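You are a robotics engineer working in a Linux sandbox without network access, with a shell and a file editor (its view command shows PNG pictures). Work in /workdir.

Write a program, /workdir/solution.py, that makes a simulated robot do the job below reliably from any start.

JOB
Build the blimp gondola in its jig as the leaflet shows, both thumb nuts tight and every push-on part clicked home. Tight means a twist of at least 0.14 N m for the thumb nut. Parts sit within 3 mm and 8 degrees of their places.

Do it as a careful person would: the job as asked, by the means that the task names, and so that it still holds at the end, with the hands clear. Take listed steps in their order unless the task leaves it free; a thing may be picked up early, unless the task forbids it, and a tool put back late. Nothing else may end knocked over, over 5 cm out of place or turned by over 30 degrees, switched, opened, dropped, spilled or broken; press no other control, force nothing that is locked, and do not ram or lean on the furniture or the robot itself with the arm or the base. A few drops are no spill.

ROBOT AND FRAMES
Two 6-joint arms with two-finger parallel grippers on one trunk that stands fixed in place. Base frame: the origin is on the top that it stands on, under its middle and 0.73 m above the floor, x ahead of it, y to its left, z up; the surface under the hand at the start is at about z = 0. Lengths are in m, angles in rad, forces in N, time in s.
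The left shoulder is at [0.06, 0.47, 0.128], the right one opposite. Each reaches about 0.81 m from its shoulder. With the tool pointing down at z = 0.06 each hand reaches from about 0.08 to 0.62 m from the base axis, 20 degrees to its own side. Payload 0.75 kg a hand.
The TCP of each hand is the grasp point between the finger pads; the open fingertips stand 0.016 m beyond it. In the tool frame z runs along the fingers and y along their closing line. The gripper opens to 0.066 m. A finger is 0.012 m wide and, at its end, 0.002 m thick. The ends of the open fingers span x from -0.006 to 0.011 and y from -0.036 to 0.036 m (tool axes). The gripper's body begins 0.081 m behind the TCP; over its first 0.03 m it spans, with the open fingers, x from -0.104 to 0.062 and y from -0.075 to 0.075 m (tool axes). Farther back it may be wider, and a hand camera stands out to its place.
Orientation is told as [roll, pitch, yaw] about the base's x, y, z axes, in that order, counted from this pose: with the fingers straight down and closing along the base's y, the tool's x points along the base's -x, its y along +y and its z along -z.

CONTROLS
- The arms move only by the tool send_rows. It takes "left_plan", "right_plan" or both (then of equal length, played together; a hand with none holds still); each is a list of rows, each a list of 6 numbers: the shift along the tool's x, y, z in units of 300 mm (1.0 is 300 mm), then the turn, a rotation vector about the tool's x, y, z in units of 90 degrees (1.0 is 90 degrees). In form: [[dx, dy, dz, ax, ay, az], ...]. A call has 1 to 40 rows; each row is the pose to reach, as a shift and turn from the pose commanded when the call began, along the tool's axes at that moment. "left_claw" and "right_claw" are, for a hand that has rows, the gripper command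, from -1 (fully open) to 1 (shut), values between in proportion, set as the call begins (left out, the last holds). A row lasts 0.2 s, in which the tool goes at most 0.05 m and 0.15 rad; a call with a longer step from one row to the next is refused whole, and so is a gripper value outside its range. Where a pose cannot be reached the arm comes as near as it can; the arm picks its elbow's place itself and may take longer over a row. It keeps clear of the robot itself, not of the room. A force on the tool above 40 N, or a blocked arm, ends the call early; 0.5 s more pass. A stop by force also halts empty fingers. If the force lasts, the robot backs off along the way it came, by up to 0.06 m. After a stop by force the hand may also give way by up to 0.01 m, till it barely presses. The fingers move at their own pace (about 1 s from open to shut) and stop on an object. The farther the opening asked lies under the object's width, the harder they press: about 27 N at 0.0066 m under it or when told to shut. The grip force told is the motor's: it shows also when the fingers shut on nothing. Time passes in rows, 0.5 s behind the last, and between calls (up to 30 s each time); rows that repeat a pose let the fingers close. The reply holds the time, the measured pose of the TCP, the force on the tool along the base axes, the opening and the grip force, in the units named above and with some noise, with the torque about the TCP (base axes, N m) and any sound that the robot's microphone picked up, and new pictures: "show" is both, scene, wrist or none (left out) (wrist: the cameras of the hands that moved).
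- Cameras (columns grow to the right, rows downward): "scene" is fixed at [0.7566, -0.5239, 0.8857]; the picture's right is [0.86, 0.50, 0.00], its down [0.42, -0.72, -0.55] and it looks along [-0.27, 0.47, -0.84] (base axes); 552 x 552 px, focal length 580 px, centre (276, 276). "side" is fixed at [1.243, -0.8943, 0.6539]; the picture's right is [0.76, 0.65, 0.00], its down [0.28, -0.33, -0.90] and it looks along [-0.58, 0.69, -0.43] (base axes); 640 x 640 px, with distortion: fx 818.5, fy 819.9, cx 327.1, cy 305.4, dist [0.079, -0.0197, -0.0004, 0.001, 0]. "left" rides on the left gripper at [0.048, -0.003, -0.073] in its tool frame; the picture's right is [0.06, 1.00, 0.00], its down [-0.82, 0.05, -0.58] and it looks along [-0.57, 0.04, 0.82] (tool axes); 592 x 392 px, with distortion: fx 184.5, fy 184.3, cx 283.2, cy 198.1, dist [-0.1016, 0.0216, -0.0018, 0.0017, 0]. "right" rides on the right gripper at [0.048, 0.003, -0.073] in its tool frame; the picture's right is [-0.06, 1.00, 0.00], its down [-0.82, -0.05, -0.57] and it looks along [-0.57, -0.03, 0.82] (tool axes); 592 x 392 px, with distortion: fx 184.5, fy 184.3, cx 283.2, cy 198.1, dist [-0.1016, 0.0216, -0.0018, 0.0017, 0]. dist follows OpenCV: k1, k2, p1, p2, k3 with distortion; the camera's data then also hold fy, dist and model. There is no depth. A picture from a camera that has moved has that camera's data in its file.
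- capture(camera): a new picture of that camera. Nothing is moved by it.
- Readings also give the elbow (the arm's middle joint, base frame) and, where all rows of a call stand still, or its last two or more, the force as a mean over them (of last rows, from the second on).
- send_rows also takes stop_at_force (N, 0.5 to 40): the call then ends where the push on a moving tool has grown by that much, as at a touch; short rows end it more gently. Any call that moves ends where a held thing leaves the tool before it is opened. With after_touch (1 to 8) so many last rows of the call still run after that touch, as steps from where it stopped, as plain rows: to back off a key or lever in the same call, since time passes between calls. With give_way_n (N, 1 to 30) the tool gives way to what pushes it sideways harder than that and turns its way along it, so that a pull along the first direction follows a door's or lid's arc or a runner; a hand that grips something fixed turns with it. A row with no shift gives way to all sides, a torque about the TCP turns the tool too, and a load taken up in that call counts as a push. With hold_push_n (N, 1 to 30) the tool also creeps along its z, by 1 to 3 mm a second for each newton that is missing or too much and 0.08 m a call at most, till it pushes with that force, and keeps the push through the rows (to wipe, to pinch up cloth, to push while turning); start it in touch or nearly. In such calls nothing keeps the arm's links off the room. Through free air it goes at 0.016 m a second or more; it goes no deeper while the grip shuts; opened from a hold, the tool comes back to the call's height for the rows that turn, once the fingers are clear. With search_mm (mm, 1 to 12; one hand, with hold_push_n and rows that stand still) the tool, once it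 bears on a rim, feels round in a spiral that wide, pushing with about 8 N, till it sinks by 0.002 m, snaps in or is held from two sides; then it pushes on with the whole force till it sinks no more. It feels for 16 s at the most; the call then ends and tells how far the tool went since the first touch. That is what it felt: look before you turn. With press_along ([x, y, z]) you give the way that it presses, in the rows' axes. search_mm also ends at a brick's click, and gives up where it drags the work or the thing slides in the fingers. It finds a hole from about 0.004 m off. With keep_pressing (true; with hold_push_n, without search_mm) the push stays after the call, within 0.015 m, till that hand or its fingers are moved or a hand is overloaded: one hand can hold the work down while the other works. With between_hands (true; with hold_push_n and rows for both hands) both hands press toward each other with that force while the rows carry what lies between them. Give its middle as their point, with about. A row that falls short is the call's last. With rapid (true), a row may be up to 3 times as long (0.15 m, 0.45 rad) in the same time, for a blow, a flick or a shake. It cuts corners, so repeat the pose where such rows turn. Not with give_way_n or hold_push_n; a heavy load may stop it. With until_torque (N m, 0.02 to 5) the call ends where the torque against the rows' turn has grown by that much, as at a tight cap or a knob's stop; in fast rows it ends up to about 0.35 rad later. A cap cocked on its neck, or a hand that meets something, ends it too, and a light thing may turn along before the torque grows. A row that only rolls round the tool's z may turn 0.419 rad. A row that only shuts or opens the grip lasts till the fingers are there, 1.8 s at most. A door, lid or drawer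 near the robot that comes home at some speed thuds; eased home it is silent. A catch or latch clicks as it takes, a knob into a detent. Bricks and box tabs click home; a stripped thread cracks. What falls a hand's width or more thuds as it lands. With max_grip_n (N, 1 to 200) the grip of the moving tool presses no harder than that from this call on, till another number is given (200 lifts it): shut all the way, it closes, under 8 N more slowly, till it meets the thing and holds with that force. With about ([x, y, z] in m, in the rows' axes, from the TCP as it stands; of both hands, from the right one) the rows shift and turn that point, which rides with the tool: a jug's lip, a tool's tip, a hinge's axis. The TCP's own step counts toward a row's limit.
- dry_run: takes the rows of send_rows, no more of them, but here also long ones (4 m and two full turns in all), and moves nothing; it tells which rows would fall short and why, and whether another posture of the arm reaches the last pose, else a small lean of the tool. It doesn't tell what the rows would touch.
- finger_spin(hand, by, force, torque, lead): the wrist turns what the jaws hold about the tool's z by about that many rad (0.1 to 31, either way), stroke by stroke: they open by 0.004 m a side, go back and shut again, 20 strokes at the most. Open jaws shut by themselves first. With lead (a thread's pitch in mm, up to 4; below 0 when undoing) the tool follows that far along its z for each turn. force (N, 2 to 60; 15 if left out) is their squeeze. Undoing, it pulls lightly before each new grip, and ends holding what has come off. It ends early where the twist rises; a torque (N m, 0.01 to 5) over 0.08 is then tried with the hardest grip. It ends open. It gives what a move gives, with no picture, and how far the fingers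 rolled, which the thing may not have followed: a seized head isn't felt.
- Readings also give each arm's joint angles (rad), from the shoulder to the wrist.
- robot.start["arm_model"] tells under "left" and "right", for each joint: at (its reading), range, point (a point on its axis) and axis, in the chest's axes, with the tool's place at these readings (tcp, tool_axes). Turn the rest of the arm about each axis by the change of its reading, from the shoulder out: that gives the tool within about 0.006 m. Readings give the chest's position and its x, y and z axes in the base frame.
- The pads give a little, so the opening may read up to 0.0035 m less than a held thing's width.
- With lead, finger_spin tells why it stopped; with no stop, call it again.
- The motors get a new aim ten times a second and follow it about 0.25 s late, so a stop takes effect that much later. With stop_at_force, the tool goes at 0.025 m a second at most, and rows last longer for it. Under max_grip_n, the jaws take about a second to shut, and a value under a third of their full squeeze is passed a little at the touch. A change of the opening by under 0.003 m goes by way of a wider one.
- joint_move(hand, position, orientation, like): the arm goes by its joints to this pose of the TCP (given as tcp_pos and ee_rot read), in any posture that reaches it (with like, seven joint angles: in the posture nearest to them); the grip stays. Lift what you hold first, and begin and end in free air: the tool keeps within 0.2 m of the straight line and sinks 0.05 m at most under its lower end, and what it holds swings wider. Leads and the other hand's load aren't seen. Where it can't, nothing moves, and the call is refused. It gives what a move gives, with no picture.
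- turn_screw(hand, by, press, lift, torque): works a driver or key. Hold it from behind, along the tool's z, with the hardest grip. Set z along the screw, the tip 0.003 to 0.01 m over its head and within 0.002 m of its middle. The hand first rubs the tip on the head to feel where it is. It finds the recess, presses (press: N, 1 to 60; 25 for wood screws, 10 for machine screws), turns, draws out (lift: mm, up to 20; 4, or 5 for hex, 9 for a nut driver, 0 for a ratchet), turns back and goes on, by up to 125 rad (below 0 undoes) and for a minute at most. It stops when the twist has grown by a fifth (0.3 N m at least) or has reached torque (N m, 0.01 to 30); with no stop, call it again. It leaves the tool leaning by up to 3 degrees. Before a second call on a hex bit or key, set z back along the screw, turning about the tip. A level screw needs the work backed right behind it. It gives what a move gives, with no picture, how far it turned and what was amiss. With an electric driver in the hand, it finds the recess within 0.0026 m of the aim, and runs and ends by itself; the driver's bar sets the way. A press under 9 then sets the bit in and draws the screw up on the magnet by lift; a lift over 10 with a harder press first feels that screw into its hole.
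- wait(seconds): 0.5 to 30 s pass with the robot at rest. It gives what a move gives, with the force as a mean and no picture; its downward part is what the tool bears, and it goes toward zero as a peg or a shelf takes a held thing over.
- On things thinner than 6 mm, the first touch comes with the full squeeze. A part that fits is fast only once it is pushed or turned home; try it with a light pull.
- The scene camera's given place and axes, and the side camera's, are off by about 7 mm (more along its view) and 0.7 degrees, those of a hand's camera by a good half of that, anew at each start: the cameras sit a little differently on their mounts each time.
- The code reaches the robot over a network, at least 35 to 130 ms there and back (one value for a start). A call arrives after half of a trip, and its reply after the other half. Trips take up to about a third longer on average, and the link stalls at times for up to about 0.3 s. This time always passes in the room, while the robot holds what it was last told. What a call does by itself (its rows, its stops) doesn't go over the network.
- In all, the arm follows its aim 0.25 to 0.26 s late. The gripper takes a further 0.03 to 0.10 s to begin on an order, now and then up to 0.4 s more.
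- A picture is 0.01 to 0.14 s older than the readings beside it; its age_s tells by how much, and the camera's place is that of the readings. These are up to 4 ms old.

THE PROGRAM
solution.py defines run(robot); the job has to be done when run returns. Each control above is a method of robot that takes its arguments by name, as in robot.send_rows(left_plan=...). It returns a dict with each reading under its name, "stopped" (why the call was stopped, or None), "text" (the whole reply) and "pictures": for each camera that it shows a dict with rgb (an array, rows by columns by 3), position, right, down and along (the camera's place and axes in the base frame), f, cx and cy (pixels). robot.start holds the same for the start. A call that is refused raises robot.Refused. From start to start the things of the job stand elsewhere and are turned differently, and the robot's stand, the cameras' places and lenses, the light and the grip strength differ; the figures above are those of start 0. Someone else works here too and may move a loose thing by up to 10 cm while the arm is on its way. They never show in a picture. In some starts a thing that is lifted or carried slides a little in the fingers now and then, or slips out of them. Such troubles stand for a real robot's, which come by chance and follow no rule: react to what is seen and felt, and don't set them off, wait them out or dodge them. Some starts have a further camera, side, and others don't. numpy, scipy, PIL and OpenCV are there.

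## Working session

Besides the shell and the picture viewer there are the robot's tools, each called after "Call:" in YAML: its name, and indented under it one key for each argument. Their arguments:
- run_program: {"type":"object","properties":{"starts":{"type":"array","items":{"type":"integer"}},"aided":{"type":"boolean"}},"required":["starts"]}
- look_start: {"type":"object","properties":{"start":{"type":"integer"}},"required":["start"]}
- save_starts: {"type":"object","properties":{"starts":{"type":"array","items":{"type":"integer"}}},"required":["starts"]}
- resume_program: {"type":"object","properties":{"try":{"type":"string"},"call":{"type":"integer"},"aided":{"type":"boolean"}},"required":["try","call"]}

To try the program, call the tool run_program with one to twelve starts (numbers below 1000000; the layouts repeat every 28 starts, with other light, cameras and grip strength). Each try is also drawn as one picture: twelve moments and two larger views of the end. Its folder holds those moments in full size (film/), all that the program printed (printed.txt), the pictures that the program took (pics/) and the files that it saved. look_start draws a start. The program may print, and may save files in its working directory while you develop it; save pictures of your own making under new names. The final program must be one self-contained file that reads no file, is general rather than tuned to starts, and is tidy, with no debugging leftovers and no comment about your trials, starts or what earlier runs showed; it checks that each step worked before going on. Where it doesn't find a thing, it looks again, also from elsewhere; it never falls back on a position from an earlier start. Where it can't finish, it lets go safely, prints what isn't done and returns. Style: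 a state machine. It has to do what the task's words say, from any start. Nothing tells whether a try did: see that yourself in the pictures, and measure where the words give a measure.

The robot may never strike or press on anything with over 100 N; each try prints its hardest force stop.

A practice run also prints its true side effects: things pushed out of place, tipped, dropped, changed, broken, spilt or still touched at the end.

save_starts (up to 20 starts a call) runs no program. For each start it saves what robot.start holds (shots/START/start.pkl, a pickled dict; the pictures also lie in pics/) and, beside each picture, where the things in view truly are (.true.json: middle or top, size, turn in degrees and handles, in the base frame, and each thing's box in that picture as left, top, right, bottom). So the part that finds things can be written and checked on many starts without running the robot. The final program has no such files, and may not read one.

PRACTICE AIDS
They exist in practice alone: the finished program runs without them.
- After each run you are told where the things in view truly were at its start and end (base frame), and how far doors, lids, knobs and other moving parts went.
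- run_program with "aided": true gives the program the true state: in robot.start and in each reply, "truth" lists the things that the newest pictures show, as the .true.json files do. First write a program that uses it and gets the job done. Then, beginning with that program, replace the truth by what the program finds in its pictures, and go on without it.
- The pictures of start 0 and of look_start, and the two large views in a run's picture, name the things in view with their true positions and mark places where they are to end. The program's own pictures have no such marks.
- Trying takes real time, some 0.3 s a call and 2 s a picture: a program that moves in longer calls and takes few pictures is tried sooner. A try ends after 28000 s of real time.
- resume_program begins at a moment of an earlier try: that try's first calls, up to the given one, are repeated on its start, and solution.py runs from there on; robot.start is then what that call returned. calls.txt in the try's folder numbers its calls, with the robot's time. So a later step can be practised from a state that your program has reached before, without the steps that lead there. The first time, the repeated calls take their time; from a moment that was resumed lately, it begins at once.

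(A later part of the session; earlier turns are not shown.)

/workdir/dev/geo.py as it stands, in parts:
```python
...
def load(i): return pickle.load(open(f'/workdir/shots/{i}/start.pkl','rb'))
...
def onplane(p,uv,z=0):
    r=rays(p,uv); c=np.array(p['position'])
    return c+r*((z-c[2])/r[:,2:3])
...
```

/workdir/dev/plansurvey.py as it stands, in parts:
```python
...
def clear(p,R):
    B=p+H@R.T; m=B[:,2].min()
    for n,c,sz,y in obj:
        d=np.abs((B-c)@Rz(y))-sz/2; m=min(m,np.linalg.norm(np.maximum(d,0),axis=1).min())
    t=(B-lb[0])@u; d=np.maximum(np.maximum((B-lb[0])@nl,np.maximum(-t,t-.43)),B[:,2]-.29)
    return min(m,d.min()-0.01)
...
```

View /workdir/dev/v/a.png

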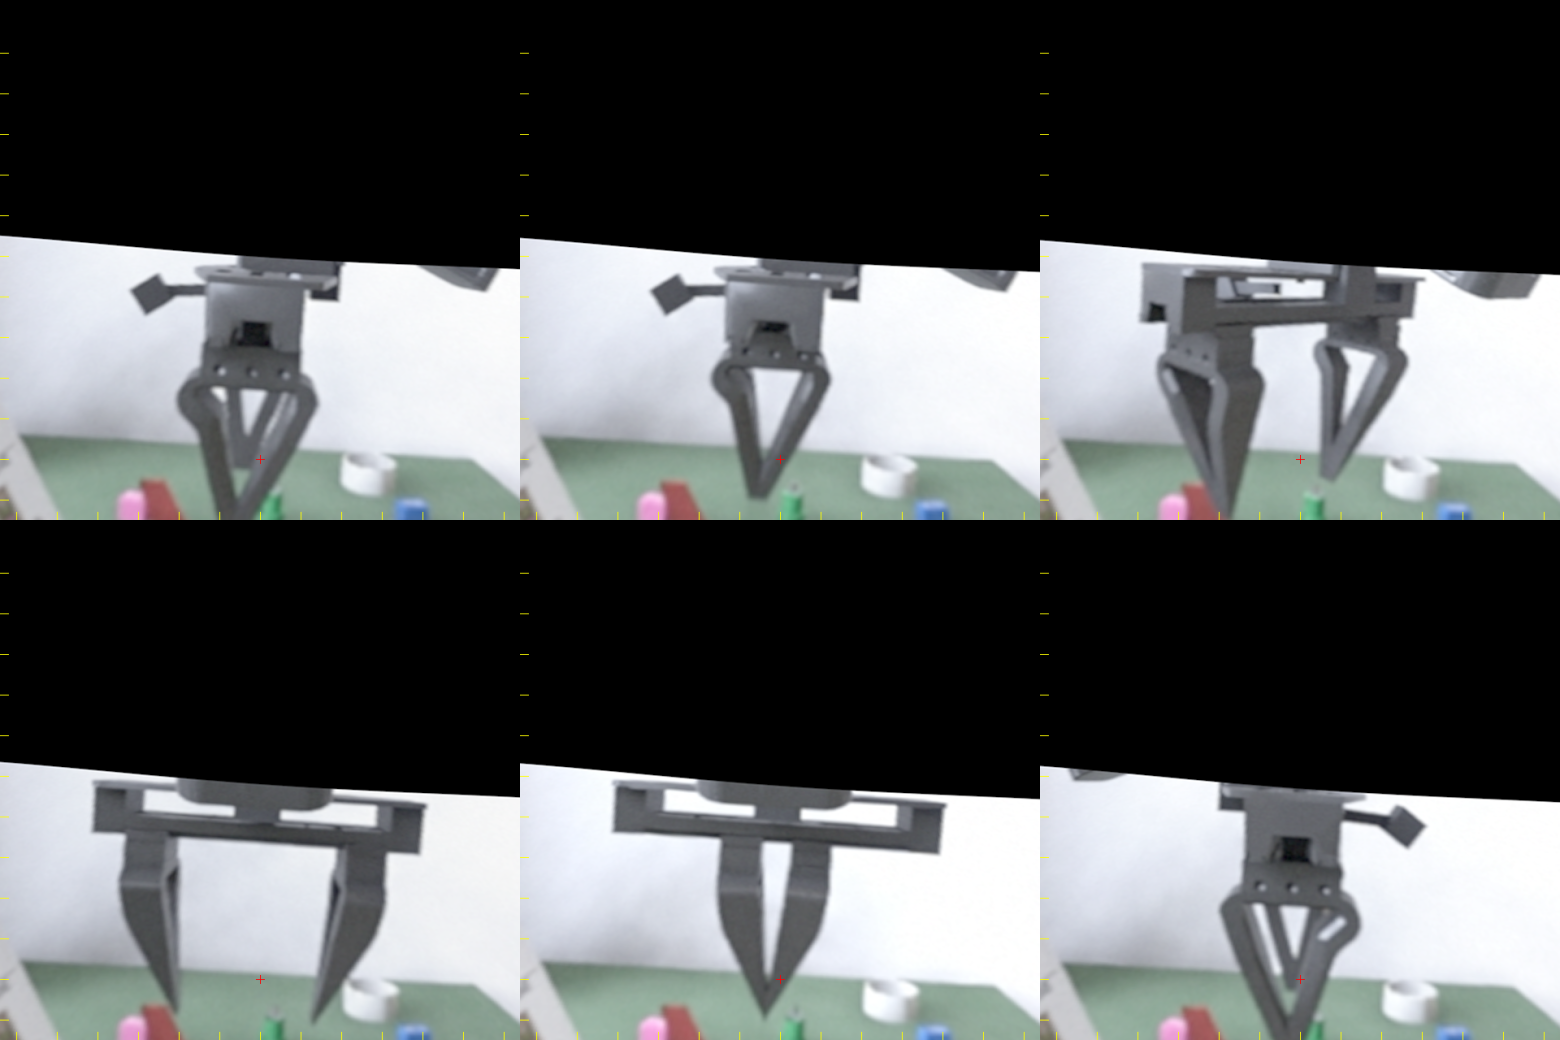

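View /workdir/dev/v/b.png

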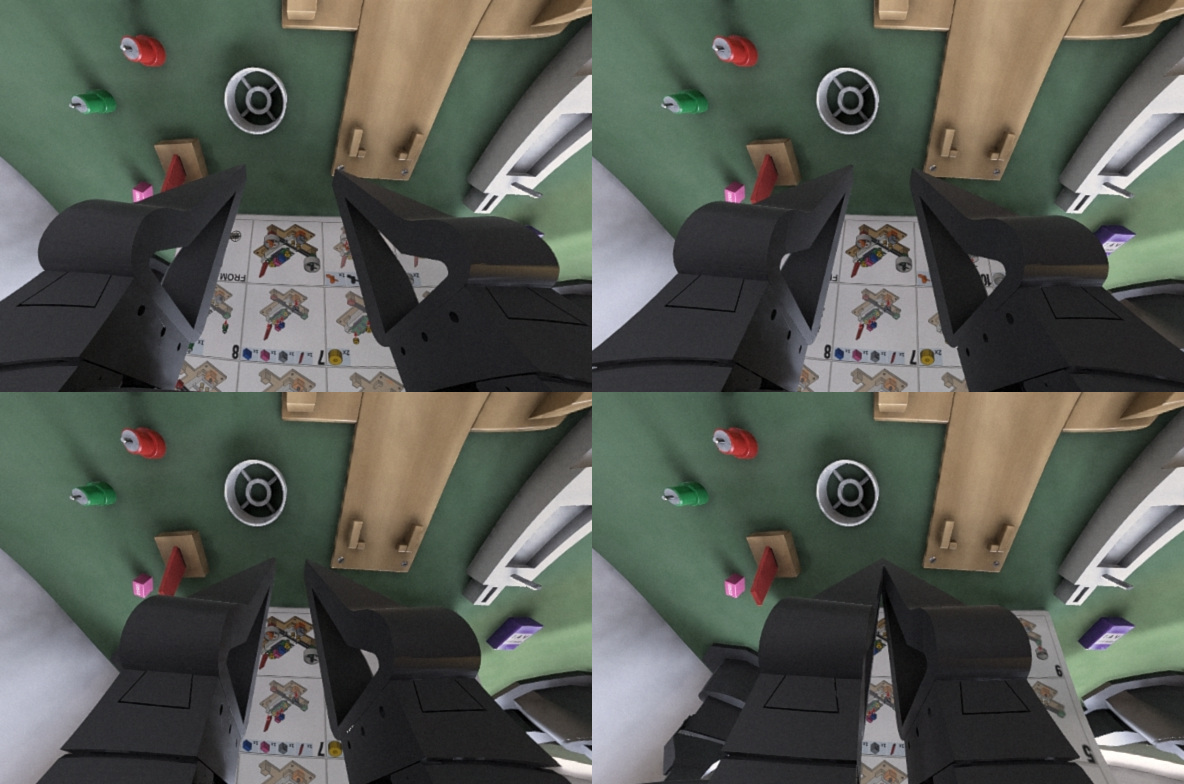

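```bash
cd /workdir
mkdir -p src; cat > src/a_geometry.py <<'E'
MM = 0.001
UP = np.array([0.0, 0.0, 1.0])
TOOL_DOWN = np.diag([-1.0, 1.0, -1.0])


def unit(v):
    v = np.asarray(v, float)
    return v / np.maximum(np.linalg.norm(v, axis=-1, keepdims=True), 1e-12)


def wrap(angle):
    return (angle + np.pi) % (2 * np.pi) - np.pi


def turn(vector):
    """Rotation matrix of a rotation vector."""
    return cv2.Rodrigues(np.asarray(vector, float))[0]


def turn_of(matrix):
    """Rotation vector of a rotation matrix."""
    return Rotation.from_matrix(matrix[:3, :3]).as_rotvec()


def rot_x(a):
    c, s = np.cos(a), np.sin(a)
    return np.array([[1, 0, 0], [0, c, -s], [0, s, c]])


def rot_y(a):
    c, s = np.cos(a), np.sin(a)
    return np.array([[c, 0, s], [0, 1, 0], [-s, 0, c]])


def rot_z(a):
    c, s = np.cos(a), np.sin(a)
    return np.array([[c, -s, 0], [s, c, 0], [0, 0, 1]])


def frame(rotation=None, position=(0, 0, 0)):
    pose = np.eye(4)
    if rotation is not None:
        pose[:3, :3] = rotation
    pose[:3, 3] = position
    return pose


def flat(x, y, yaw=0.0, z=0.0):
    """Pose of something that stands upright."""
    return frame(rot_z(yaw), (x, y, z))


def inverse(pose):
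    return frame(pose[:3, :3].T, -pose[:3, :3].T @ pose[:3, 3])


def apply(pose, points):
    return np.asarray(points, float) @ pose[:3, :3].T + pose[:3, 3]


def shifted(pose, shift):
    return frame(pose[:3, :3], pose[:3, 3] + shift)


def raised(pose, height):
    return shifted(pose, UP * height)


def nudged(pose, twist):
    """The pose turned about its own origin and shifted; twist is (turn, shift) in base axes."""
    return frame(turn(twist[:3]) @ pose[:3, :3], pose[:3, 3] + twist[3:])


def twist_between(a, b):
    return np.r_[turn_of(b[:3, :3] @ a[:3, :3].T), b[:3, 3] - a[:3, 3]]


def yaw_of(pose):
    return np.arctan2(pose[1, 0], pose[0, 0])


def tilt_of(pose):
    return np.arccos(np.clip(pose[2, 2], -1, 1))
E
cat > src/b_solids.py <<'E'
class Solid:
    """A convex body of one colour, given by its corners in mm, less any convex cuts."""

    def __init__(self, corners, colour=None, cuts=()):
        corners = np.asarray(corners, float) * MM
        hull = ConvexHull(corners)
        _, first, face = np.unique(np.round(hull.equations * [1e3, 1e3, 1e3, 1e5]) + 0.0, axis=0,
                                   return_index=True, return_inverse=True)
        face = face.ravel()
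        self.normals, self.offsets = hull.equations[first, :3], hull.equations[first, 3]
        self.corners = corners[hull.vertices]
        self.colour, self.cuts = colour, list(cuts)
        self.centre = (corners.min(0) + corners.max(0)) / 2
        self.radius = np.linalg.norm(corners - self.centre, axis=1).max()
        rows = []
        for i, others in enumerate(hull.neighbors):
            for k, j in enumerate(others):
                if j > i and face[i] != face[j]:
                    a, b = corners[np.delete(hull.simplices[i], k)]
                    count = max(1, round(np.linalg.norm(b - a) / 0.002))
                    for share in (np.arange(count) + 0.5) / count:
                        rows.append(np.r_[a + (b - a) * share, unit(b - a),
                                          self.normals[face[i]], self.normals[face[j]]])
        self.edges = np.array(rows)

    def span(self, origin, rays, shrink):
        """Where each ray enters and leaves the uncut body, and through which faces."""
        slope = rays @ self.normals.T
        slope[np.abs(slope) < 1e-9] = 1e-9
        reach = -(self.normals @ origin + self.offsets + shrink) / slope
        near, far = np.where(slope < 0, reach, -np.inf), np.where(slope > 0, reach, np.inf)
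        i, j, rows = near.argmax(1), far.argmin(1), np.arange(len(rays))
        return near[rows, i], far[rows, j], i, j

    def hit(self, origin, rays):
        """Distance and surface normal at which each ray meets the body."""
        near, far, face, _ = self.span(origin, rays, 3e-5)
        normal = self.normals[face]
        for cut in self.cuts:
            start, end, _, face = cut.span(origin, rays, -3e-5)
            inside = (start <= near) & (near < end)
            near = np.where(inside, end, near)
            normal[inside] = -cut.normals[face[inside]]
        return np.where((near < far) & (near > 0), near, np.inf), normal


def box(xs, ys, zs, colour=None, cuts=()):
    return Solid(list(itertools.product(xs, ys, zs)), colour, cuts)


def lathe(profile, colour=None, at=(0, 0), cuts=()):
    """A round body about a vertical axis from (radius, height) pairs."""
    sides = 24 if max(r for r, _ in profile) < 15 else 48
    angles = np.arange(sides) * 2 * np.pi / sides
    grow = 2 / (1 + np.cos(np.pi / sides))
    return Solid([(at[0] + r * grow * np.cos(a), at[1] + r * grow * np.sin(a), z)
                  for r, z in profile for a in angles], colour, cuts)


def rod(radius, zs, colour=None, at=(0, 0), cuts=()):
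    return lathe([(radius, z) for z in zs], colour, at, cuts)


class Shape:
    """Solids that make up one thing, with points along all their edges."""

    def __init__(self, *solids):
        self.solids = solids
        bodies = [(body, body is not solid) for solid in solids for body in [solid] + solid.cuts]
        edges = np.vstack([body.edges for body, _ in bodies])
        self.points, self.tangents, self.side_a, self.side_b = np.hsplit(edges, 4)
        self.hollow = np.concatenate([np.full(len(body.edges), cut) for body, cut in bodies])
        self.sharp = (self.side_a * self.side_b).sum(1) < 0.8
        corners = np.vstack([solid.corners for solid in solids])
        self.low, self.high = corners.min(0), corners.max(0)
        self.centre = (self.low + self.high) / 2
        self.radius = np.linalg.norm(corners - self.centre, axis=1).max()

    def outline(self, eye):
        """Indices of the edge points that may show as an edge from this place."""
        sight = eye - self.points
        a, b = (self.side_a * sight).sum(1) > 0, (self.side_b * sight).sum(1) > 0
        return np.flatnonzero(np.where(self.hollow, self.sharp, (a != b) | (self.sharp & a)))
E
cat > src/d_vision.py <<'E'
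def tint(rgb):
    """Brightness and two colour ratios on a log scale, so that differences don't depend on the light."""
    r, g, b = np.moveaxis(np.log(np.asarray(rgb, np.float32) + 12), -1, 0)
    return np.stack([(r + g + b) * (0.55 / 3), r - g, b - g], -1)


PALETTE = list(COLOURS)
TINTS = tint([COLOURS[name] for name in PALETTE])


class View:
    """One picture with its lens."""

    def __init__(self, picture):
        self.rgb = np.asarray(picture["rgb"], np.float32)
        self.size = np.array(self.rgb.shape[1::-1])
        self.focal = np.array([picture["f"], picture.get("fy", picture["f"])], float)
        self.middle = np.array([picture["cx"], picture["cy"]], float) - PIXEL_SHIFT
        self.dist = np.array(picture.get("dist", np.zeros(5)), float)
        u, _, vt = np.linalg.svd(np.array([picture["right"], picture["down"], picture["along"]], float).T)
        self.told = frame(u @ vt, picture["position"])
        self.softened = {}

    def project(self, camera, points):
        local = (points - camera[:3, 3]) @ camera[:3, :3]
        depth = np.maximum(local[..., 2], 1e-4)
        x, y = local[..., 0] / depth, local[..., 1] / depth
        k1, k2, p1, p2, k3 = self.dist
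        r2 = np.minimum(x * x + y * y, 9.0 if self.focal[0] < 300 else 1.0)
        gain = 1 + r2 * (k1 + r2 * (k2 + r2 * k3))
        return np.stack([x * gain + 2 * p1 * x * y + p2 * (r2 + 2 * x * x),
                         y * gain + 2 * p2 * x * y + p1 * (r2 + 2 * y * y)], -1) * self.focal + self.middle

    def slopes(self, camera, points):
        """Pixels, and pixels per metre along each base axis."""
        pixels = self.project(camera, points[:, None] + np.vstack([np.zeros(3), np.eye(3) * 1e-5]))
        return pixels[:, 0], (pixels[:, 1:] - pixels[:, :1]) / 1e-5

    def rays(self, camera, pixels):
        lens = np.array([[self.focal[0], 0, self.middle[0]], [0, self.focal[1], self.middle[1]], [0, 0, 1]])
        plain = cv2.undistortPointsIter(np.asarray(pixels, float).reshape(-1, 1, 2), lens, self.dist,
                                        None, None, (3, 40, 1e-6)).reshape(-1, 2)
        return unit(np.c_[plain, np.ones(len(plain))] @ camera[:3, :3].T)

    def inside(self, pixels, margin=0):
        return ((pixels >= margin) & (pixels <= self.size - 1 - margin)).all(-1)

    def tints(self, blur):
        if blur not in self.softened:
            self.softened[blur] = tint(cv2.GaussianBlur(self.rgb, (0, 0), blur))
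        return self.softened[blur]


def sample(image, pixels):
    """Values of an image at a two-dimensional array of pixel places."""
    return cv2.remap(image, pixels.astype(np.float32), None, cv2.INTER_LINEAR, borderMode=cv2.BORDER_REPLICATE)


def cast(bodies, eye, rays):
    """Distance, normal, colour and body of what each ray meets first; the table is body -1."""
    depth = np.where(rays[:, 2] < -1e-3, -eye[2] / np.minimum(rays[:, 2], -1e-3), 9.0)
    normal = np.tile(UP, (len(rays), 1))
    colour, owner = np.zeros(len(rays), int), np.full(len(rays), -1)

    def toward(centre, radius, directions):
        along = directions @ centre
        return np.flatnonzero((centre @ centre - along * along < radius * radius) & (along > -radius))

    for index, (shape, pose) in enumerate(bodies):
        near = toward(apply(pose, shape.centre) - eye, shape.radius, rays)
        if not len(near):
            continue
        origin, local = (eye - pose[:3, 3]) @ pose[:3, :3], rays[near] @ pose[:3, :3]
        for solid in shape.solids:
            some = toward(solid.centre - origin, solid.radius, local)
            if len(some):
                reach, facing = solid.hit(origin, local[some])
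                first = reach < depth[near[some]]
                rows = near[some[first]]
                depth[rows], normal[rows] = reach[first], facing[first] @ pose[:3, :3].T
                colour[rows], owner[rows] = PALETTE.index(solid.colour), index
    return depth, normal, colour, owner


class Edges:
    """Points on the edges that some of the bodies should show in a view, with the contrast to expect."""

    def __init__(self, view, camera, bodies, wanted, spacing=4.0, gap=1.2):
        eye = camera[:3, 3]
        rows = [np.zeros((0, 11))]
        for index in wanted:
            shape, pose = bodies[index]
            some = shape.outline((eye - pose[:3, 3]) @ pose[:3, :3])
            rows.append(np.c_[np.full(len(some), index), some, shape.points[some],
                              apply(pose, shape.points[some]), shape.tangents[some] @ pose[:3, :3].T])
        rows = np.vstack(rows)
        rows = rows[view.inside(view.project(camera, rows[:, 5:8]), 5)]
        pixels, slopes = view.slopes(camera, rows[:, 5:8])
        along = unit(np.einsum("nij,ni->nj", slopes, rows[:, 8:]))
        across = np.c_[-along[:, 1], along[:, 0]]
        sight = rows[:, 5:8] - eye
        aside = unit(np.cross(rows[:, 8:], sight))
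        aside *= (gap / (np.einsum("nij,ni,nj->n", slopes, aside, across) + 1e-9))[:, None]
        cell = np.c_[np.floor(pixels / spacing), np.floor(np.arctan2(*along.T) % np.pi / 0.8), rows[:, 0],
                     np.floor(np.linalg.norm(sight, axis=1) / 0.02)]
        keep = np.unique(cell @ [1, 1e3, 1e6, 1e7, 1e9], return_index=True)[1]
        depth = cast(bodies, eye, unit(sight[keep]))[0]
        keep = keep[depth > np.linalg.norm(sight[keep], axis=1) - 0.0007]
        both = cast(bodies, eye, unit(np.vstack([sight[keep] - aside[keep], sight[keep] + aside[keep]])))
        depth, normal, colour, owner = (values.reshape(2, len(keep), *values.shape[1:]) for values in both)
        step = np.abs(np.einsum("ni,ni->n", normal[0], unit(sight[keep] + aside[keep]) * depth[1][:, None]
                                - unit(sight[keep] - aside[keep]) * depth[0][:, None]))
        real = (colour[0] != colour[1]) | ((normal[0] * normal[1]).sum(1) < 0.85) | (step > 0.002)
        real &= (owner == rows[keep, 0]).any(0) & (colour != PALETTE.index("unknown")).all(0)
        keep = keep[real]
        self.body, self.number = rows[keep, 0].astype(int), rows[keep, 1].astype(int)
        self.local, self.pixels, self.across = rows[keep, 2:5], pixels[keep], across[keep]
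        self.colours = colour[:, real].T
        self.contrast = TINTS[self.colours[:, 1]] - TINTS[self.colours[:, 0]]
        self.clear = np.linalg.norm(self.contrast, axis=1) > 0.2

    def __len__(self):
        return len(self.body)

    def places(self, poses):
        """The points in the base frame, given the pose of each body."""
        poses = np.asarray(poses)[self.body]
        return np.einsum("nij,nj->ni", poses[:, :3, :3], self.local) + poses[:, :3, 3]


def likeness(change, contrast):
    """1 where a change of tint is the expected one, 0 where there is none, below 0 where it is reversed."""
    return 2 * (change * contrast).sum(-1) / ((change ** 2).sum(-1) + (contrast ** 2).sum(-1) + 1e-6)


def agreement(view, edges, pixels, blur, rows):
    """How well the picture shows the expected contrast at each of several sets of pixel places."""
    image, reach = view.tints(blur), edges.across[rows] * (0.8 + blur)
    return likeness(sample(image, pixels + reach) - sample(image, pixels - reach), edges.contrast[rows])


def find_edges(view, edges, pixels, reach):
    """Offset across each edge at which the picture shows it, and how surely (0 to 1)."""
    steps = np.arange(-reach - 2, reach + 2.01, 0.5)
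    line = pixels[:, None] + steps[:, None] * edges.across[:, None]
    along = edges.across[:, None, ::-1] * [1, -1]
    profile = sum(sample(view.rgb, line + k * along) for k in (-1.0, 0.0, 1.0)) / 3
    tints = tint(profile)
    change = tints[:, 8:] - tints[:, :-8]
    size = (change ** 2).sum(-1)
    quality = np.where(edges.clear[:, None], np.maximum(likeness(change, edges.contrast[:, None]), 0),
                       0.5 * size / (size + 0.01))
    light = (profile / 255) ** GAMMA
    rise = unit(light[:, 8:] - light[:, :-8])
    rate = light[:, 3:] - light[:, :-3]
    rate = (rate[:, 1:] + rate[:, :-1]) / 2
    before, at, after = (np.einsum("nsc,nsc->ns", rate[:, k:k + rise.shape[1]], rise) for k in (1, 2, 3))
    offsets = steps[4:-4] + 0.25 * np.clip((before - after) / np.minimum(before - 2 * at + after, -1e-9), -1, 1)
    crisp = np.linalg.norm(profile[:, 6:-2] - profile[:, 2:-6], axis=-1)
    quality = quality * ((at >= before) & (at > after)) * crisp ** 2 / (crisp ** 2 + 64)
    best = (quality * np.exp(-0.7 * (offsets / reach) ** 2)).argmax(1)
    rows = np.arange(len(best))
    return offsets[rows, best], quality[rows, best]
E
cat > src/c_shapes.py <<'E'
COLOURS = {
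    "mat": (85, 120, 92), "unknown": (90, 90, 90), "finger": (42, 42, 46), "wood": (175, 145, 108),
    "white": (205, 205, 212), "black": (48, 48, 56), "steel": (135, 135, 138), "orange": (225, 115, 40),
    "yellow": (225, 200, 45), "brass": (120, 100, 30), "purple": (95, 55, 165), "board": (28, 105, 62),
    "green": (32, 130, 72), "red": (170, 42, 42), "pink": (215, 95, 170), "blue": (35, 90, 190),
    "grey": (115, 120, 140),
}
PIXEL_SHIFT = 0.5
GAMMA = 1.0

SHAPES = {
    "jig": Shape(box((-123, 123), (-47, 47), (0, 8), "wood")),
    "hull": Shape(box((-81, 87), (-28, 28), (0, 28), "white")),
    "battery": Shape(box((-31, 31), (-17, 17), (0, 20), "purple")),
    "slug": Shape(lathe([(6, 0), (7, 1), (7, 29), (6, 30)], "brass")),
    "spacer": Shape(rod(7, (0, 16), "black", cuts=[rod(3.5, (0, 16))])),
    "nut": Shape(rod(11, (0, 12), "yellow", cuts=[rod(3, (0, 12))])),
    "board": Shape(box((-54, 54), (-25, 25), (0, 2), "board")),
    "boom": Shape(box((-7, 7), (-88, 88), (0, 14), "black")),
    "duct": Shape(rod(29, (0, 27), "white", cuts=[rod(26.5, (0, 27))])),
}
E
cat > dev/build.py <<'E'
import glob,sys
HEAD=open('/workdir/src/_head.py').read()
def text(upto='z'):
    return HEAD+''.join('\n\n'+open(f).read() for f in sorted(glob.glob('/workdir/src/[a-z]_*.py')) if f.split('/')[-1][0]<=upto)
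def make(upto='z',path='/workdir/dev/core.py'): open(path,'w').write(text(upto))
if __name__=='__main__': make(*sys.argv[1:])
E
cat > src/_head.py <<'E'
"""Builds the blimp gondola in its jig."""

import itertools

import cv2
import numpy as np
from scipy.spatial import ConvexHull
from scipy.spatial.transform import Rotation
E
cd dev; python3 build.py; cat > sv.py <<'E'
from core import *
import pickle
np.set_printoptions(precision=2,suppress=True,linewidth=200)
def draw(view,cam,bodies,wanted=None,k=2,box=None,spacing=3):
    e=Edges(view,cam,bodies,range(len(bodies)) if wanted is None else wanted,spacing)
    im=view.rgb.astype(np.uint8);o=np.zeros(2)
    if box is not None:
        x,y,w=[int(v) for v in box];im=cv2.copyMakeBorder(im,400,400,400,400,0)[y-w+400:y+w+400,x-w+400:x+w+400];o=np.array([x-w,y-w])
    im=cv2.resize(im,None,fx=k,fy=k,interpolation=cv2.INTER_CUBIC)
    for p,c in zip(e.pixels,e.clear):
        cv2.circle(im,tuple(int(v) for v in np.round(((p-o+.5)*k-.5)*8)),8,(255,0,255) if c else (0,255,255),-1,cv2.LINE_AA,3)
    return im
def save(fn,T,cols):
    T=list(T)
    while len(T)%cols: T.append(T[0]*0)
    cv2.imwrite(fn,np.vstack([np.hstack(T[i:i+cols]) for i in range(0,len(T),cols)])[...,::-1])
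def rows6(view,cam,X,across,pivot):
    px,sl=view.slopes(cam,X);a=np.einsum('nij,nj->ni',sl,across);return px,np.c_[np.cross(X-pivot,a),a]
rng=np.random.default_rng(0)
def coarse(view,cam,bodies,wanted,sig):
    sig=np.array(sig,float);piv=cam[:3,3]+cam[:3,2]*0.085
    for blur,n in((4,1500),(2.5,500),(1.5,300)):
        e=Edges(view,cam,bodies,wanted,5,1.5);r=np.flatnonzero(e.clear)
        if len(r)<10: return cam
        X=e.places([b[1] for b in bodies])[r];px,sl=view.slopes(cam,X);piv=cam[:3,3]+cam[:3,2]*0.085
        J=np.concatenate([np.cross((X-piv)[:,:,None],sl,axis=1),sl],1)
        m=np.zeros(6);C=np.diag(sig**2)
        for it in range(3):
            x=rng.multivariate_normal(m,C,n//(1+it));x[0]=m
            s=agreement(view,e,px-np.einsum('kj,nji->kni',x,J),blur,r).mean(1)
            el=x[np.argsort(-s)[:15]];m=el[:6].mean(0);C=np.cov(el.T)*1.2+np.diag((sig*.1)**2)
        cam=frame(None,piv+m[3:])@frame(turn(m[:3]))@frame(None,-piv)@cam;sig=sig*.4
    return cam
def fine(view,cam,bodies,wanted,reaches=(4,2.5,2)):
    for reach in reaches:
        e=Edges(view,cam,bodies,wanted);X=e.places([b[1] for b in bodies])
        px,G=rows6(view,cam,X,e.across,cam[:3,3]);off,q=find_edges(view,e,px,reach);x=np.zeros(6);G=-G
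        for sc in(reach/2,reach/3,.6,.5):
            r=off-G@x;w=q/(1+(r/sc)**2)**2
            H=(G.T*w)@G+np.diag([1/.05**2]*3+[1/.005**2]*3);x=np.linalg.solve(H,(G.T*w)@off)
        cam=nudged(cam,x)
    return cam,w.sum()/len(w),len(w),np.sqrt(np.diag(np.linalg.inv(H)))
def survey():
    L=pickle.load(open('/workdir/runs/006_start2/log.pkl','rb'))
    return [dict(i=i,tag=tag,h=list(r['pictures'])[0],pic=list(r['pictures'].values())[0],r={k:v for k,v in r.items() if k!='pictures'}) for i,(tag,cmd,r) in enumerate(L) if r['pictures']]
E
cat > boot1.py <<'E'
from sv import *
import json,time
th=json.load(open('/workdir/shots/2/pics/000_scene.true.json'))['things']
B=[]
for t in th:
    n=t['name'].split()[-1]
    if n in SHAPES: B.append((SHAPES[n],flat(*t['centre'][:2],np.radians(t['yaw']-90))))
B.append((SHAPES['jig'],flat(.478,.085,0)))
V=survey();v=View(V[-1]['pic'])
cam=coarse(v,v.told,B,range(len(B)-1),[.01]*3+[.006]*3);cam,*a=fine(v,cam,B,range(len(B)-1));print(a,twist_between(v.told,cam)*1000)
g=np.arange(1000)*.0005;U,W=np.meshgrid(0.3+g[:900],0.3-g);X=np.dstack([U,W,U*0+.008])
im=sample(v.rgb,v.project(cam,X)).astype(np.uint8)
for k in range(0,1000,100): cv2.line(im,(k,0),(k,999),(255,255,0));cv2.line(im,(0,k),(999,k),(255,255,0))
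save('v/a.png',[np.hstack([im,cv2.resize(draw(v,cam,B),(1000,1000),interpolation=cv2.INTER_AREA)])],1)
E
python3 boot1.py
```

```text
[np.float64(0.29254403735084444), 694, array([0., 0., 0., 0., 0., 0.])] [ -0.77 -11.44  -1.73  -6.6    6.11  -5.01]
```

View /workdir/dev/v/a.png

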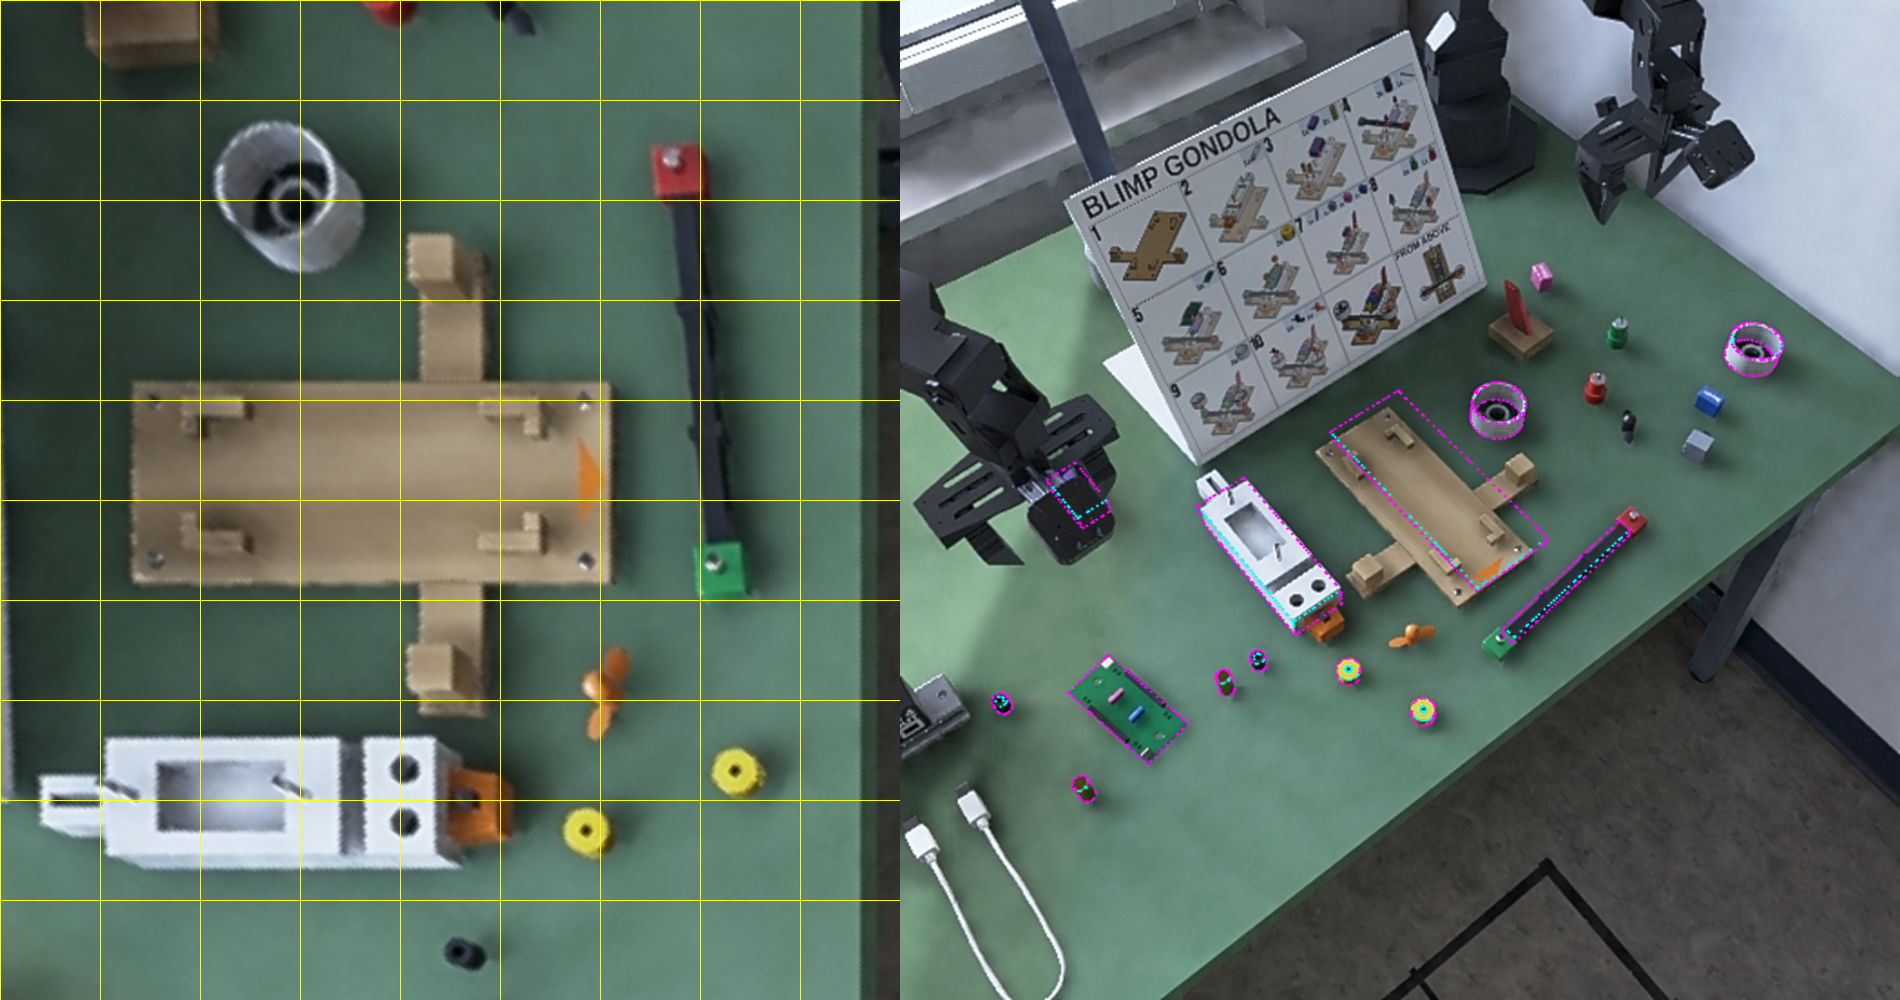

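```bash
cd /workdir; python3 - <<'E'
s=open('src/c_shapes.py').read()
s=s[:s.index('SHAPES = {')]+'''SIDES = (-1, 1)


def pod(colour):
    return Shape(rod(12, (0, 14), colour), rod(9.5, (14, 30), colour), rod(8.5, (30, 31), "steel"),
                 rod(2, (31, 41), "steel"))


def propeller(colour):
    return Shape(lathe([(6.5, 0), (6.5, 16), (5.8, 18.8), (4, 21), (1.5, 22)], colour))


SHAPES = {
    "jig": Shape(
        box((-120, 120), (-50, 50), (0, 8), "wood"), box((23, 55), (-115, 115), (0, 8), "wood"),
        Solid([(x, y, z) for x, y in ((103, -20), (103, 20), (116, 0)) for z in (8, 8.2)], "orange"),
        *[box((28, 50), (s * 89, s * 111), (8, 28), "wood") for s in SIDES],
        *[box(xs, (s * 29, s * 37), (8, 18), "wood") for s in SIDES for xs in ((-92, -62), (58, 88))],
        *[box(xs, (s * 20, s * 29), (8, 18), "wood") for s in SIDES for xs in ((-92, -84), (80, 88))],
        *[rod(4, (8, 9.5), "steel", (e * 108, s * 40)) for s in SIDES for e in SIDES]),
    "hull": Shape(
        box((-82, 82), (-28, 28), (0, 30), "white", [
            box((-57, 8), (-18, 18), (20, 30)), box((35, 48), (-28, 28), (20, 30)),
            *[rod(7.5, (12, 30), at=(67, s * 13)) for s in SIDES]]),
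        box((-116, -82), (-11, 11), (0, 30), "white", [box((-110, -86), (-3, 3), (12, 30))]),
        box((82, 106), (-16, 16), (0, 18), "orange"), box((90, 98), (-4, 4), (18, 26), "black"),
        *[rod(2.5, (30, 57), "steel", (x, 0)) for x in (-68, 20)]),
    "battery": Shape(box((-31, 31), (-17, 17), (0, 20), "purple"), box((-14, 14), (-15, 15), (20, 20.1), "white")),
    "slug": Shape(lathe([(6, 0), (7, 1), (7, 29), (6, 30)], "brass")),
    "spacer": Shape(rod(7, (0, 16), "black", cuts=[rod(3.5, (0, 16))])),
    "nut": Shape(rod(11, (0, 12), "yellow", cuts=[rod(3, (0, 12))])),
    "board": Shape(
        box((-54, 54), (-25, 25), (0, 2), "board", [rod(3.5, (0, 2), at=(s * 44, 0)) for s in SIDES]),
        *[box((-27, 27), (s * 21, s * 25), (2, 10), "black") for s in SIDES],
        box((12, 16), (-8, 8), (2, 10), "blue"), box((-16, -12), (-8, 8), (2, 10), "pink")),
    "boom": Shape(
        box((-6, 6), (-88, 88), (0, 12), "black"),
        *[box((-9, 9), (s * 29, s * 34), (0, 14), "black") for s in SIDES],
        box((-12, 12), (88, 112), (0, 12), "red"), box((-12, 12), (-112, -88), (0, 12), "green"),
        *[rod(4, (12, 22), "steel", (0, s * 100)) for s in SIDES]),
    "duct": Shape(rod(29, (0, 27), "white", cuts=[rod(26.5, (0, 27))]),
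                  rod(13, (0, 8), "white", cuts=[rod(10, (0, 8))])),
    "red pod": pod("red"), "green pod": pod("green"),
    "orange propeller": propeller("orange"), "black propeller": propeller("black"),
    "gyro": Shape(box((-7.5, 7.5), (-12, 12), (0, 20), "pink")),
    "radio": Shape(box((-7.5, 7.5), (-12, 12), (0, 20), "blue")),
    "camera": Shape(box((-10, 10), (-11, 11), (0, 22), "grey"),
                    Solid([(x, 6 * np.cos(a), 13 + 6 * np.sin(a)) for x in (10, 16)
                           for a in np.arange(24) * np.pi / 12], "black")),
    "stand": Shape(box((-24, 24), (-22, 22), (0, 18), "wood")),
}
'''
open('src/c_shapes.py','w').write(s)
E
cd dev; python3 build.py; cat >> sv.py <<'E'
def findobj(views,shape,pose,others,sig=(.008,.008,3.),spin=True):
    """grid search of one upright object in several calibrated views"""
    best=[]
    for yaw in (yaw_of(pose)+np.arange(0,2*np.pi,np.pi/18) if spin else [yaw_of(pose)]):
        P=flat(*pose[:2,3],yaw,pose[2,3]);g=np.arange(-sig[0],sig[0]+1e-4,.0012);D=np.array([(a,b,0) for a in g for b in g]);s=0
        for v,cam in views:
            e=Edges(v,cam,[(shape,P)]+others,[0]);r=np.flatnonzero(e.clear)
            if len(r)<5: continue
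            px,sl=v.slopes(cam,e.places([P])[r]);s=s+agreement(v,e,px+np.einsum('kj,nji->kni',D,sl),1.2,r).mean(1)
        best.append((s.max()/len(views),shifted(P,D[s.argmax()])))
    return max(best,key=lambda t:t[0])
E
cat > boot2.py <<'E'
from sv import *
import json,time
th=json.load(open('/workdir/shots/2/pics/000_scene.true.json'))['things']
O=[]
names={10:'red pod',13:'green pod',11:'orange propeller',14:'black propeller'}
for k,t in enumerate(th):
    n=names.get(k,t['name'].split()[-1]);P=flat(*t['centre'][:2],np.radians(t['yaw']-90))
    if n=='hull': P=P@flat(.005,0)
    O.append([n,P])
O.append(['jig',flat(.486,.059,0)])
V=survey();B=lambda:[(SHAPES[n],P) for n,P in O]
v=View(V[-1]['pic']);cam=coarse(v,v.told,B(),range(len(O)),[.01]*3+[.006]*3);cam,*a=fine(v,cam,B(),range(len(O)))
for n,uv in [('stand',(343,186)),('gyro',(354,153)),('radio',(446,222)),('camera',(441,246))]:
    r=v.rays(cam,[uv])[0];c=cam[:3,3]+r*(0.01-cam[2,3])/r[2];s,P=findobj([(v,cam)],SHAPES[n],flat(*c[:2]),[]);print(n,s,P[:2,3]*1000,np.degrees(yaw_of(P)));O.append([n,P])
t=time.time()
for d in V:
    v=View(d['pic']);w=[k for k in range(len(O))]
    cam=coarse(v,v.told,B(),w,[.04]*3+[.005]*3 if d['h']!='scene' else [.01]*3+[.006]*3);cam,q,n,sd=fine(v,cam,B(),w);d['cam']=cam
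    if d['i']%3==0: print(d['i'],d['tag'],d['h'],round(q,2),n,np.degrees(twist_between(v.told,cam)[:3]),twist_between(v.told,cam)[3:]*1000)
print(time.time()-t)
pickle.dump((O,{d['i']:d['cam'] for d in V}),open('ba.pkl','wb'))
E
python3 boot2.py
```

```text
stand 0.7015149 [375.73 295.53] 0.0
gyro 0.7620654 [323.19 378.01] 80.0
radio 0.69234955 [582.34 393.12] 100.0
camera 0.7230568 [615.19 338.23] 100.0
3 sluga right 0.29 231 [-0.16 -1.53  2.33] [-0.83 -6.16 -1.8 ]
6 batterya right 0.11 1484 [0.68 0.91 2.63] [-3.1  -1.64  2.76]
9 propellera right 0.19 1037 [ 0.62 -2.01  2.28] [ 2.44 -3.54  0.47]
12 jig3 right 0.17 1470 [ 1.11 -1.55  2.57] [4.77 0.91 1.42]
15 spacera right 0.17 1424 [ 1.1  -2.2   2.06] [3.61 1.94 1.25]
18 hull0 right 0.15 1812 [ 1.51 -1.85  2.43] [-2.27  4.45  3.52]
21 propellera right 0.16 1698 [ 1.43 -2.87  1.83] [-1.55  2.67  5.6 ]
24 spacerb right 0.14 1085 [-1.13 -1.59  1.4 ] [ 3.44 -4.11  1.35]
27 nutb right 0.19 547 [ 0.04 -0.53  3.18] [-1.6  -5.97 -0.76]
30 slugb right 0.21 470 [ 1.63 -0.89  2.79] [-6.75  0.11  1.39]
33 jig3 right 0.18 1712 [ 0.94 -1.2   2.89] [-6.59  0.47  1.47]
36 poda left 0.18 1395 [ 1.88 -0.14 -2.58] [-3.29 -4.44  2.65]
39 jig2 left 0.2 1404 [ 1.95 -0.76 -2.5 ] [-3.74 -7.45  1.79]
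42 pinka left 0.1 584 [ 0.7  -1.05 -3.47] [-3.78 -3.13  0.57]
45 pinka left 0.15 343 [ 1.4  -3.23 -2.3 ] [-4.96 -0.72 -0.98]
48 cama left 0.16 580 [ 1.46 -0.37 -1.92] [ 4.9  -5.76  3.34]
51 boom0 left 0.21 610 [ 2.72 -1.03 -1.48] [-6.44 -7.85  1.46]
54 jig0 left 0.14 1994 [ 1.45 -0.88 -2.07] [-3.34 -4.6   3.49]
57 jig2 left 0.17 1307 [ 1.82 -0.81 -2.34] [-5.24 -3.94  2.72]
60 boom1 left 0.18 1107 [ 2.53 -0.81 -2.28] [-5.69 -1.84  0.71]
63 jig1 left 0.14 1488 [ 2.32 -0.88 -1.94] [-3.56 -0.25  2.25]
66 bluea left 0.1 1256 [ 1.93 -0.05 -2.95] [-4.01 -0.81  0.85]
69 fina left 0.15 1614 [ 1.75 -0.4  -3.01] [-6.42 -1.84  3.3 ]
72 propellerb left 0.14 1982 [ 2.27 -0.71 -2.62] [ 2.92 -1.38  2.55]
75 ductb left 0.15 1455 [ 1.86 -1.27 -2.67] [3.82 0.16 3.2 ]
78 boom2 left 0.11 1555 [ 2.45 -0.98 -2.04] [1.21 0.5  2.52]
38.094016790390015
```

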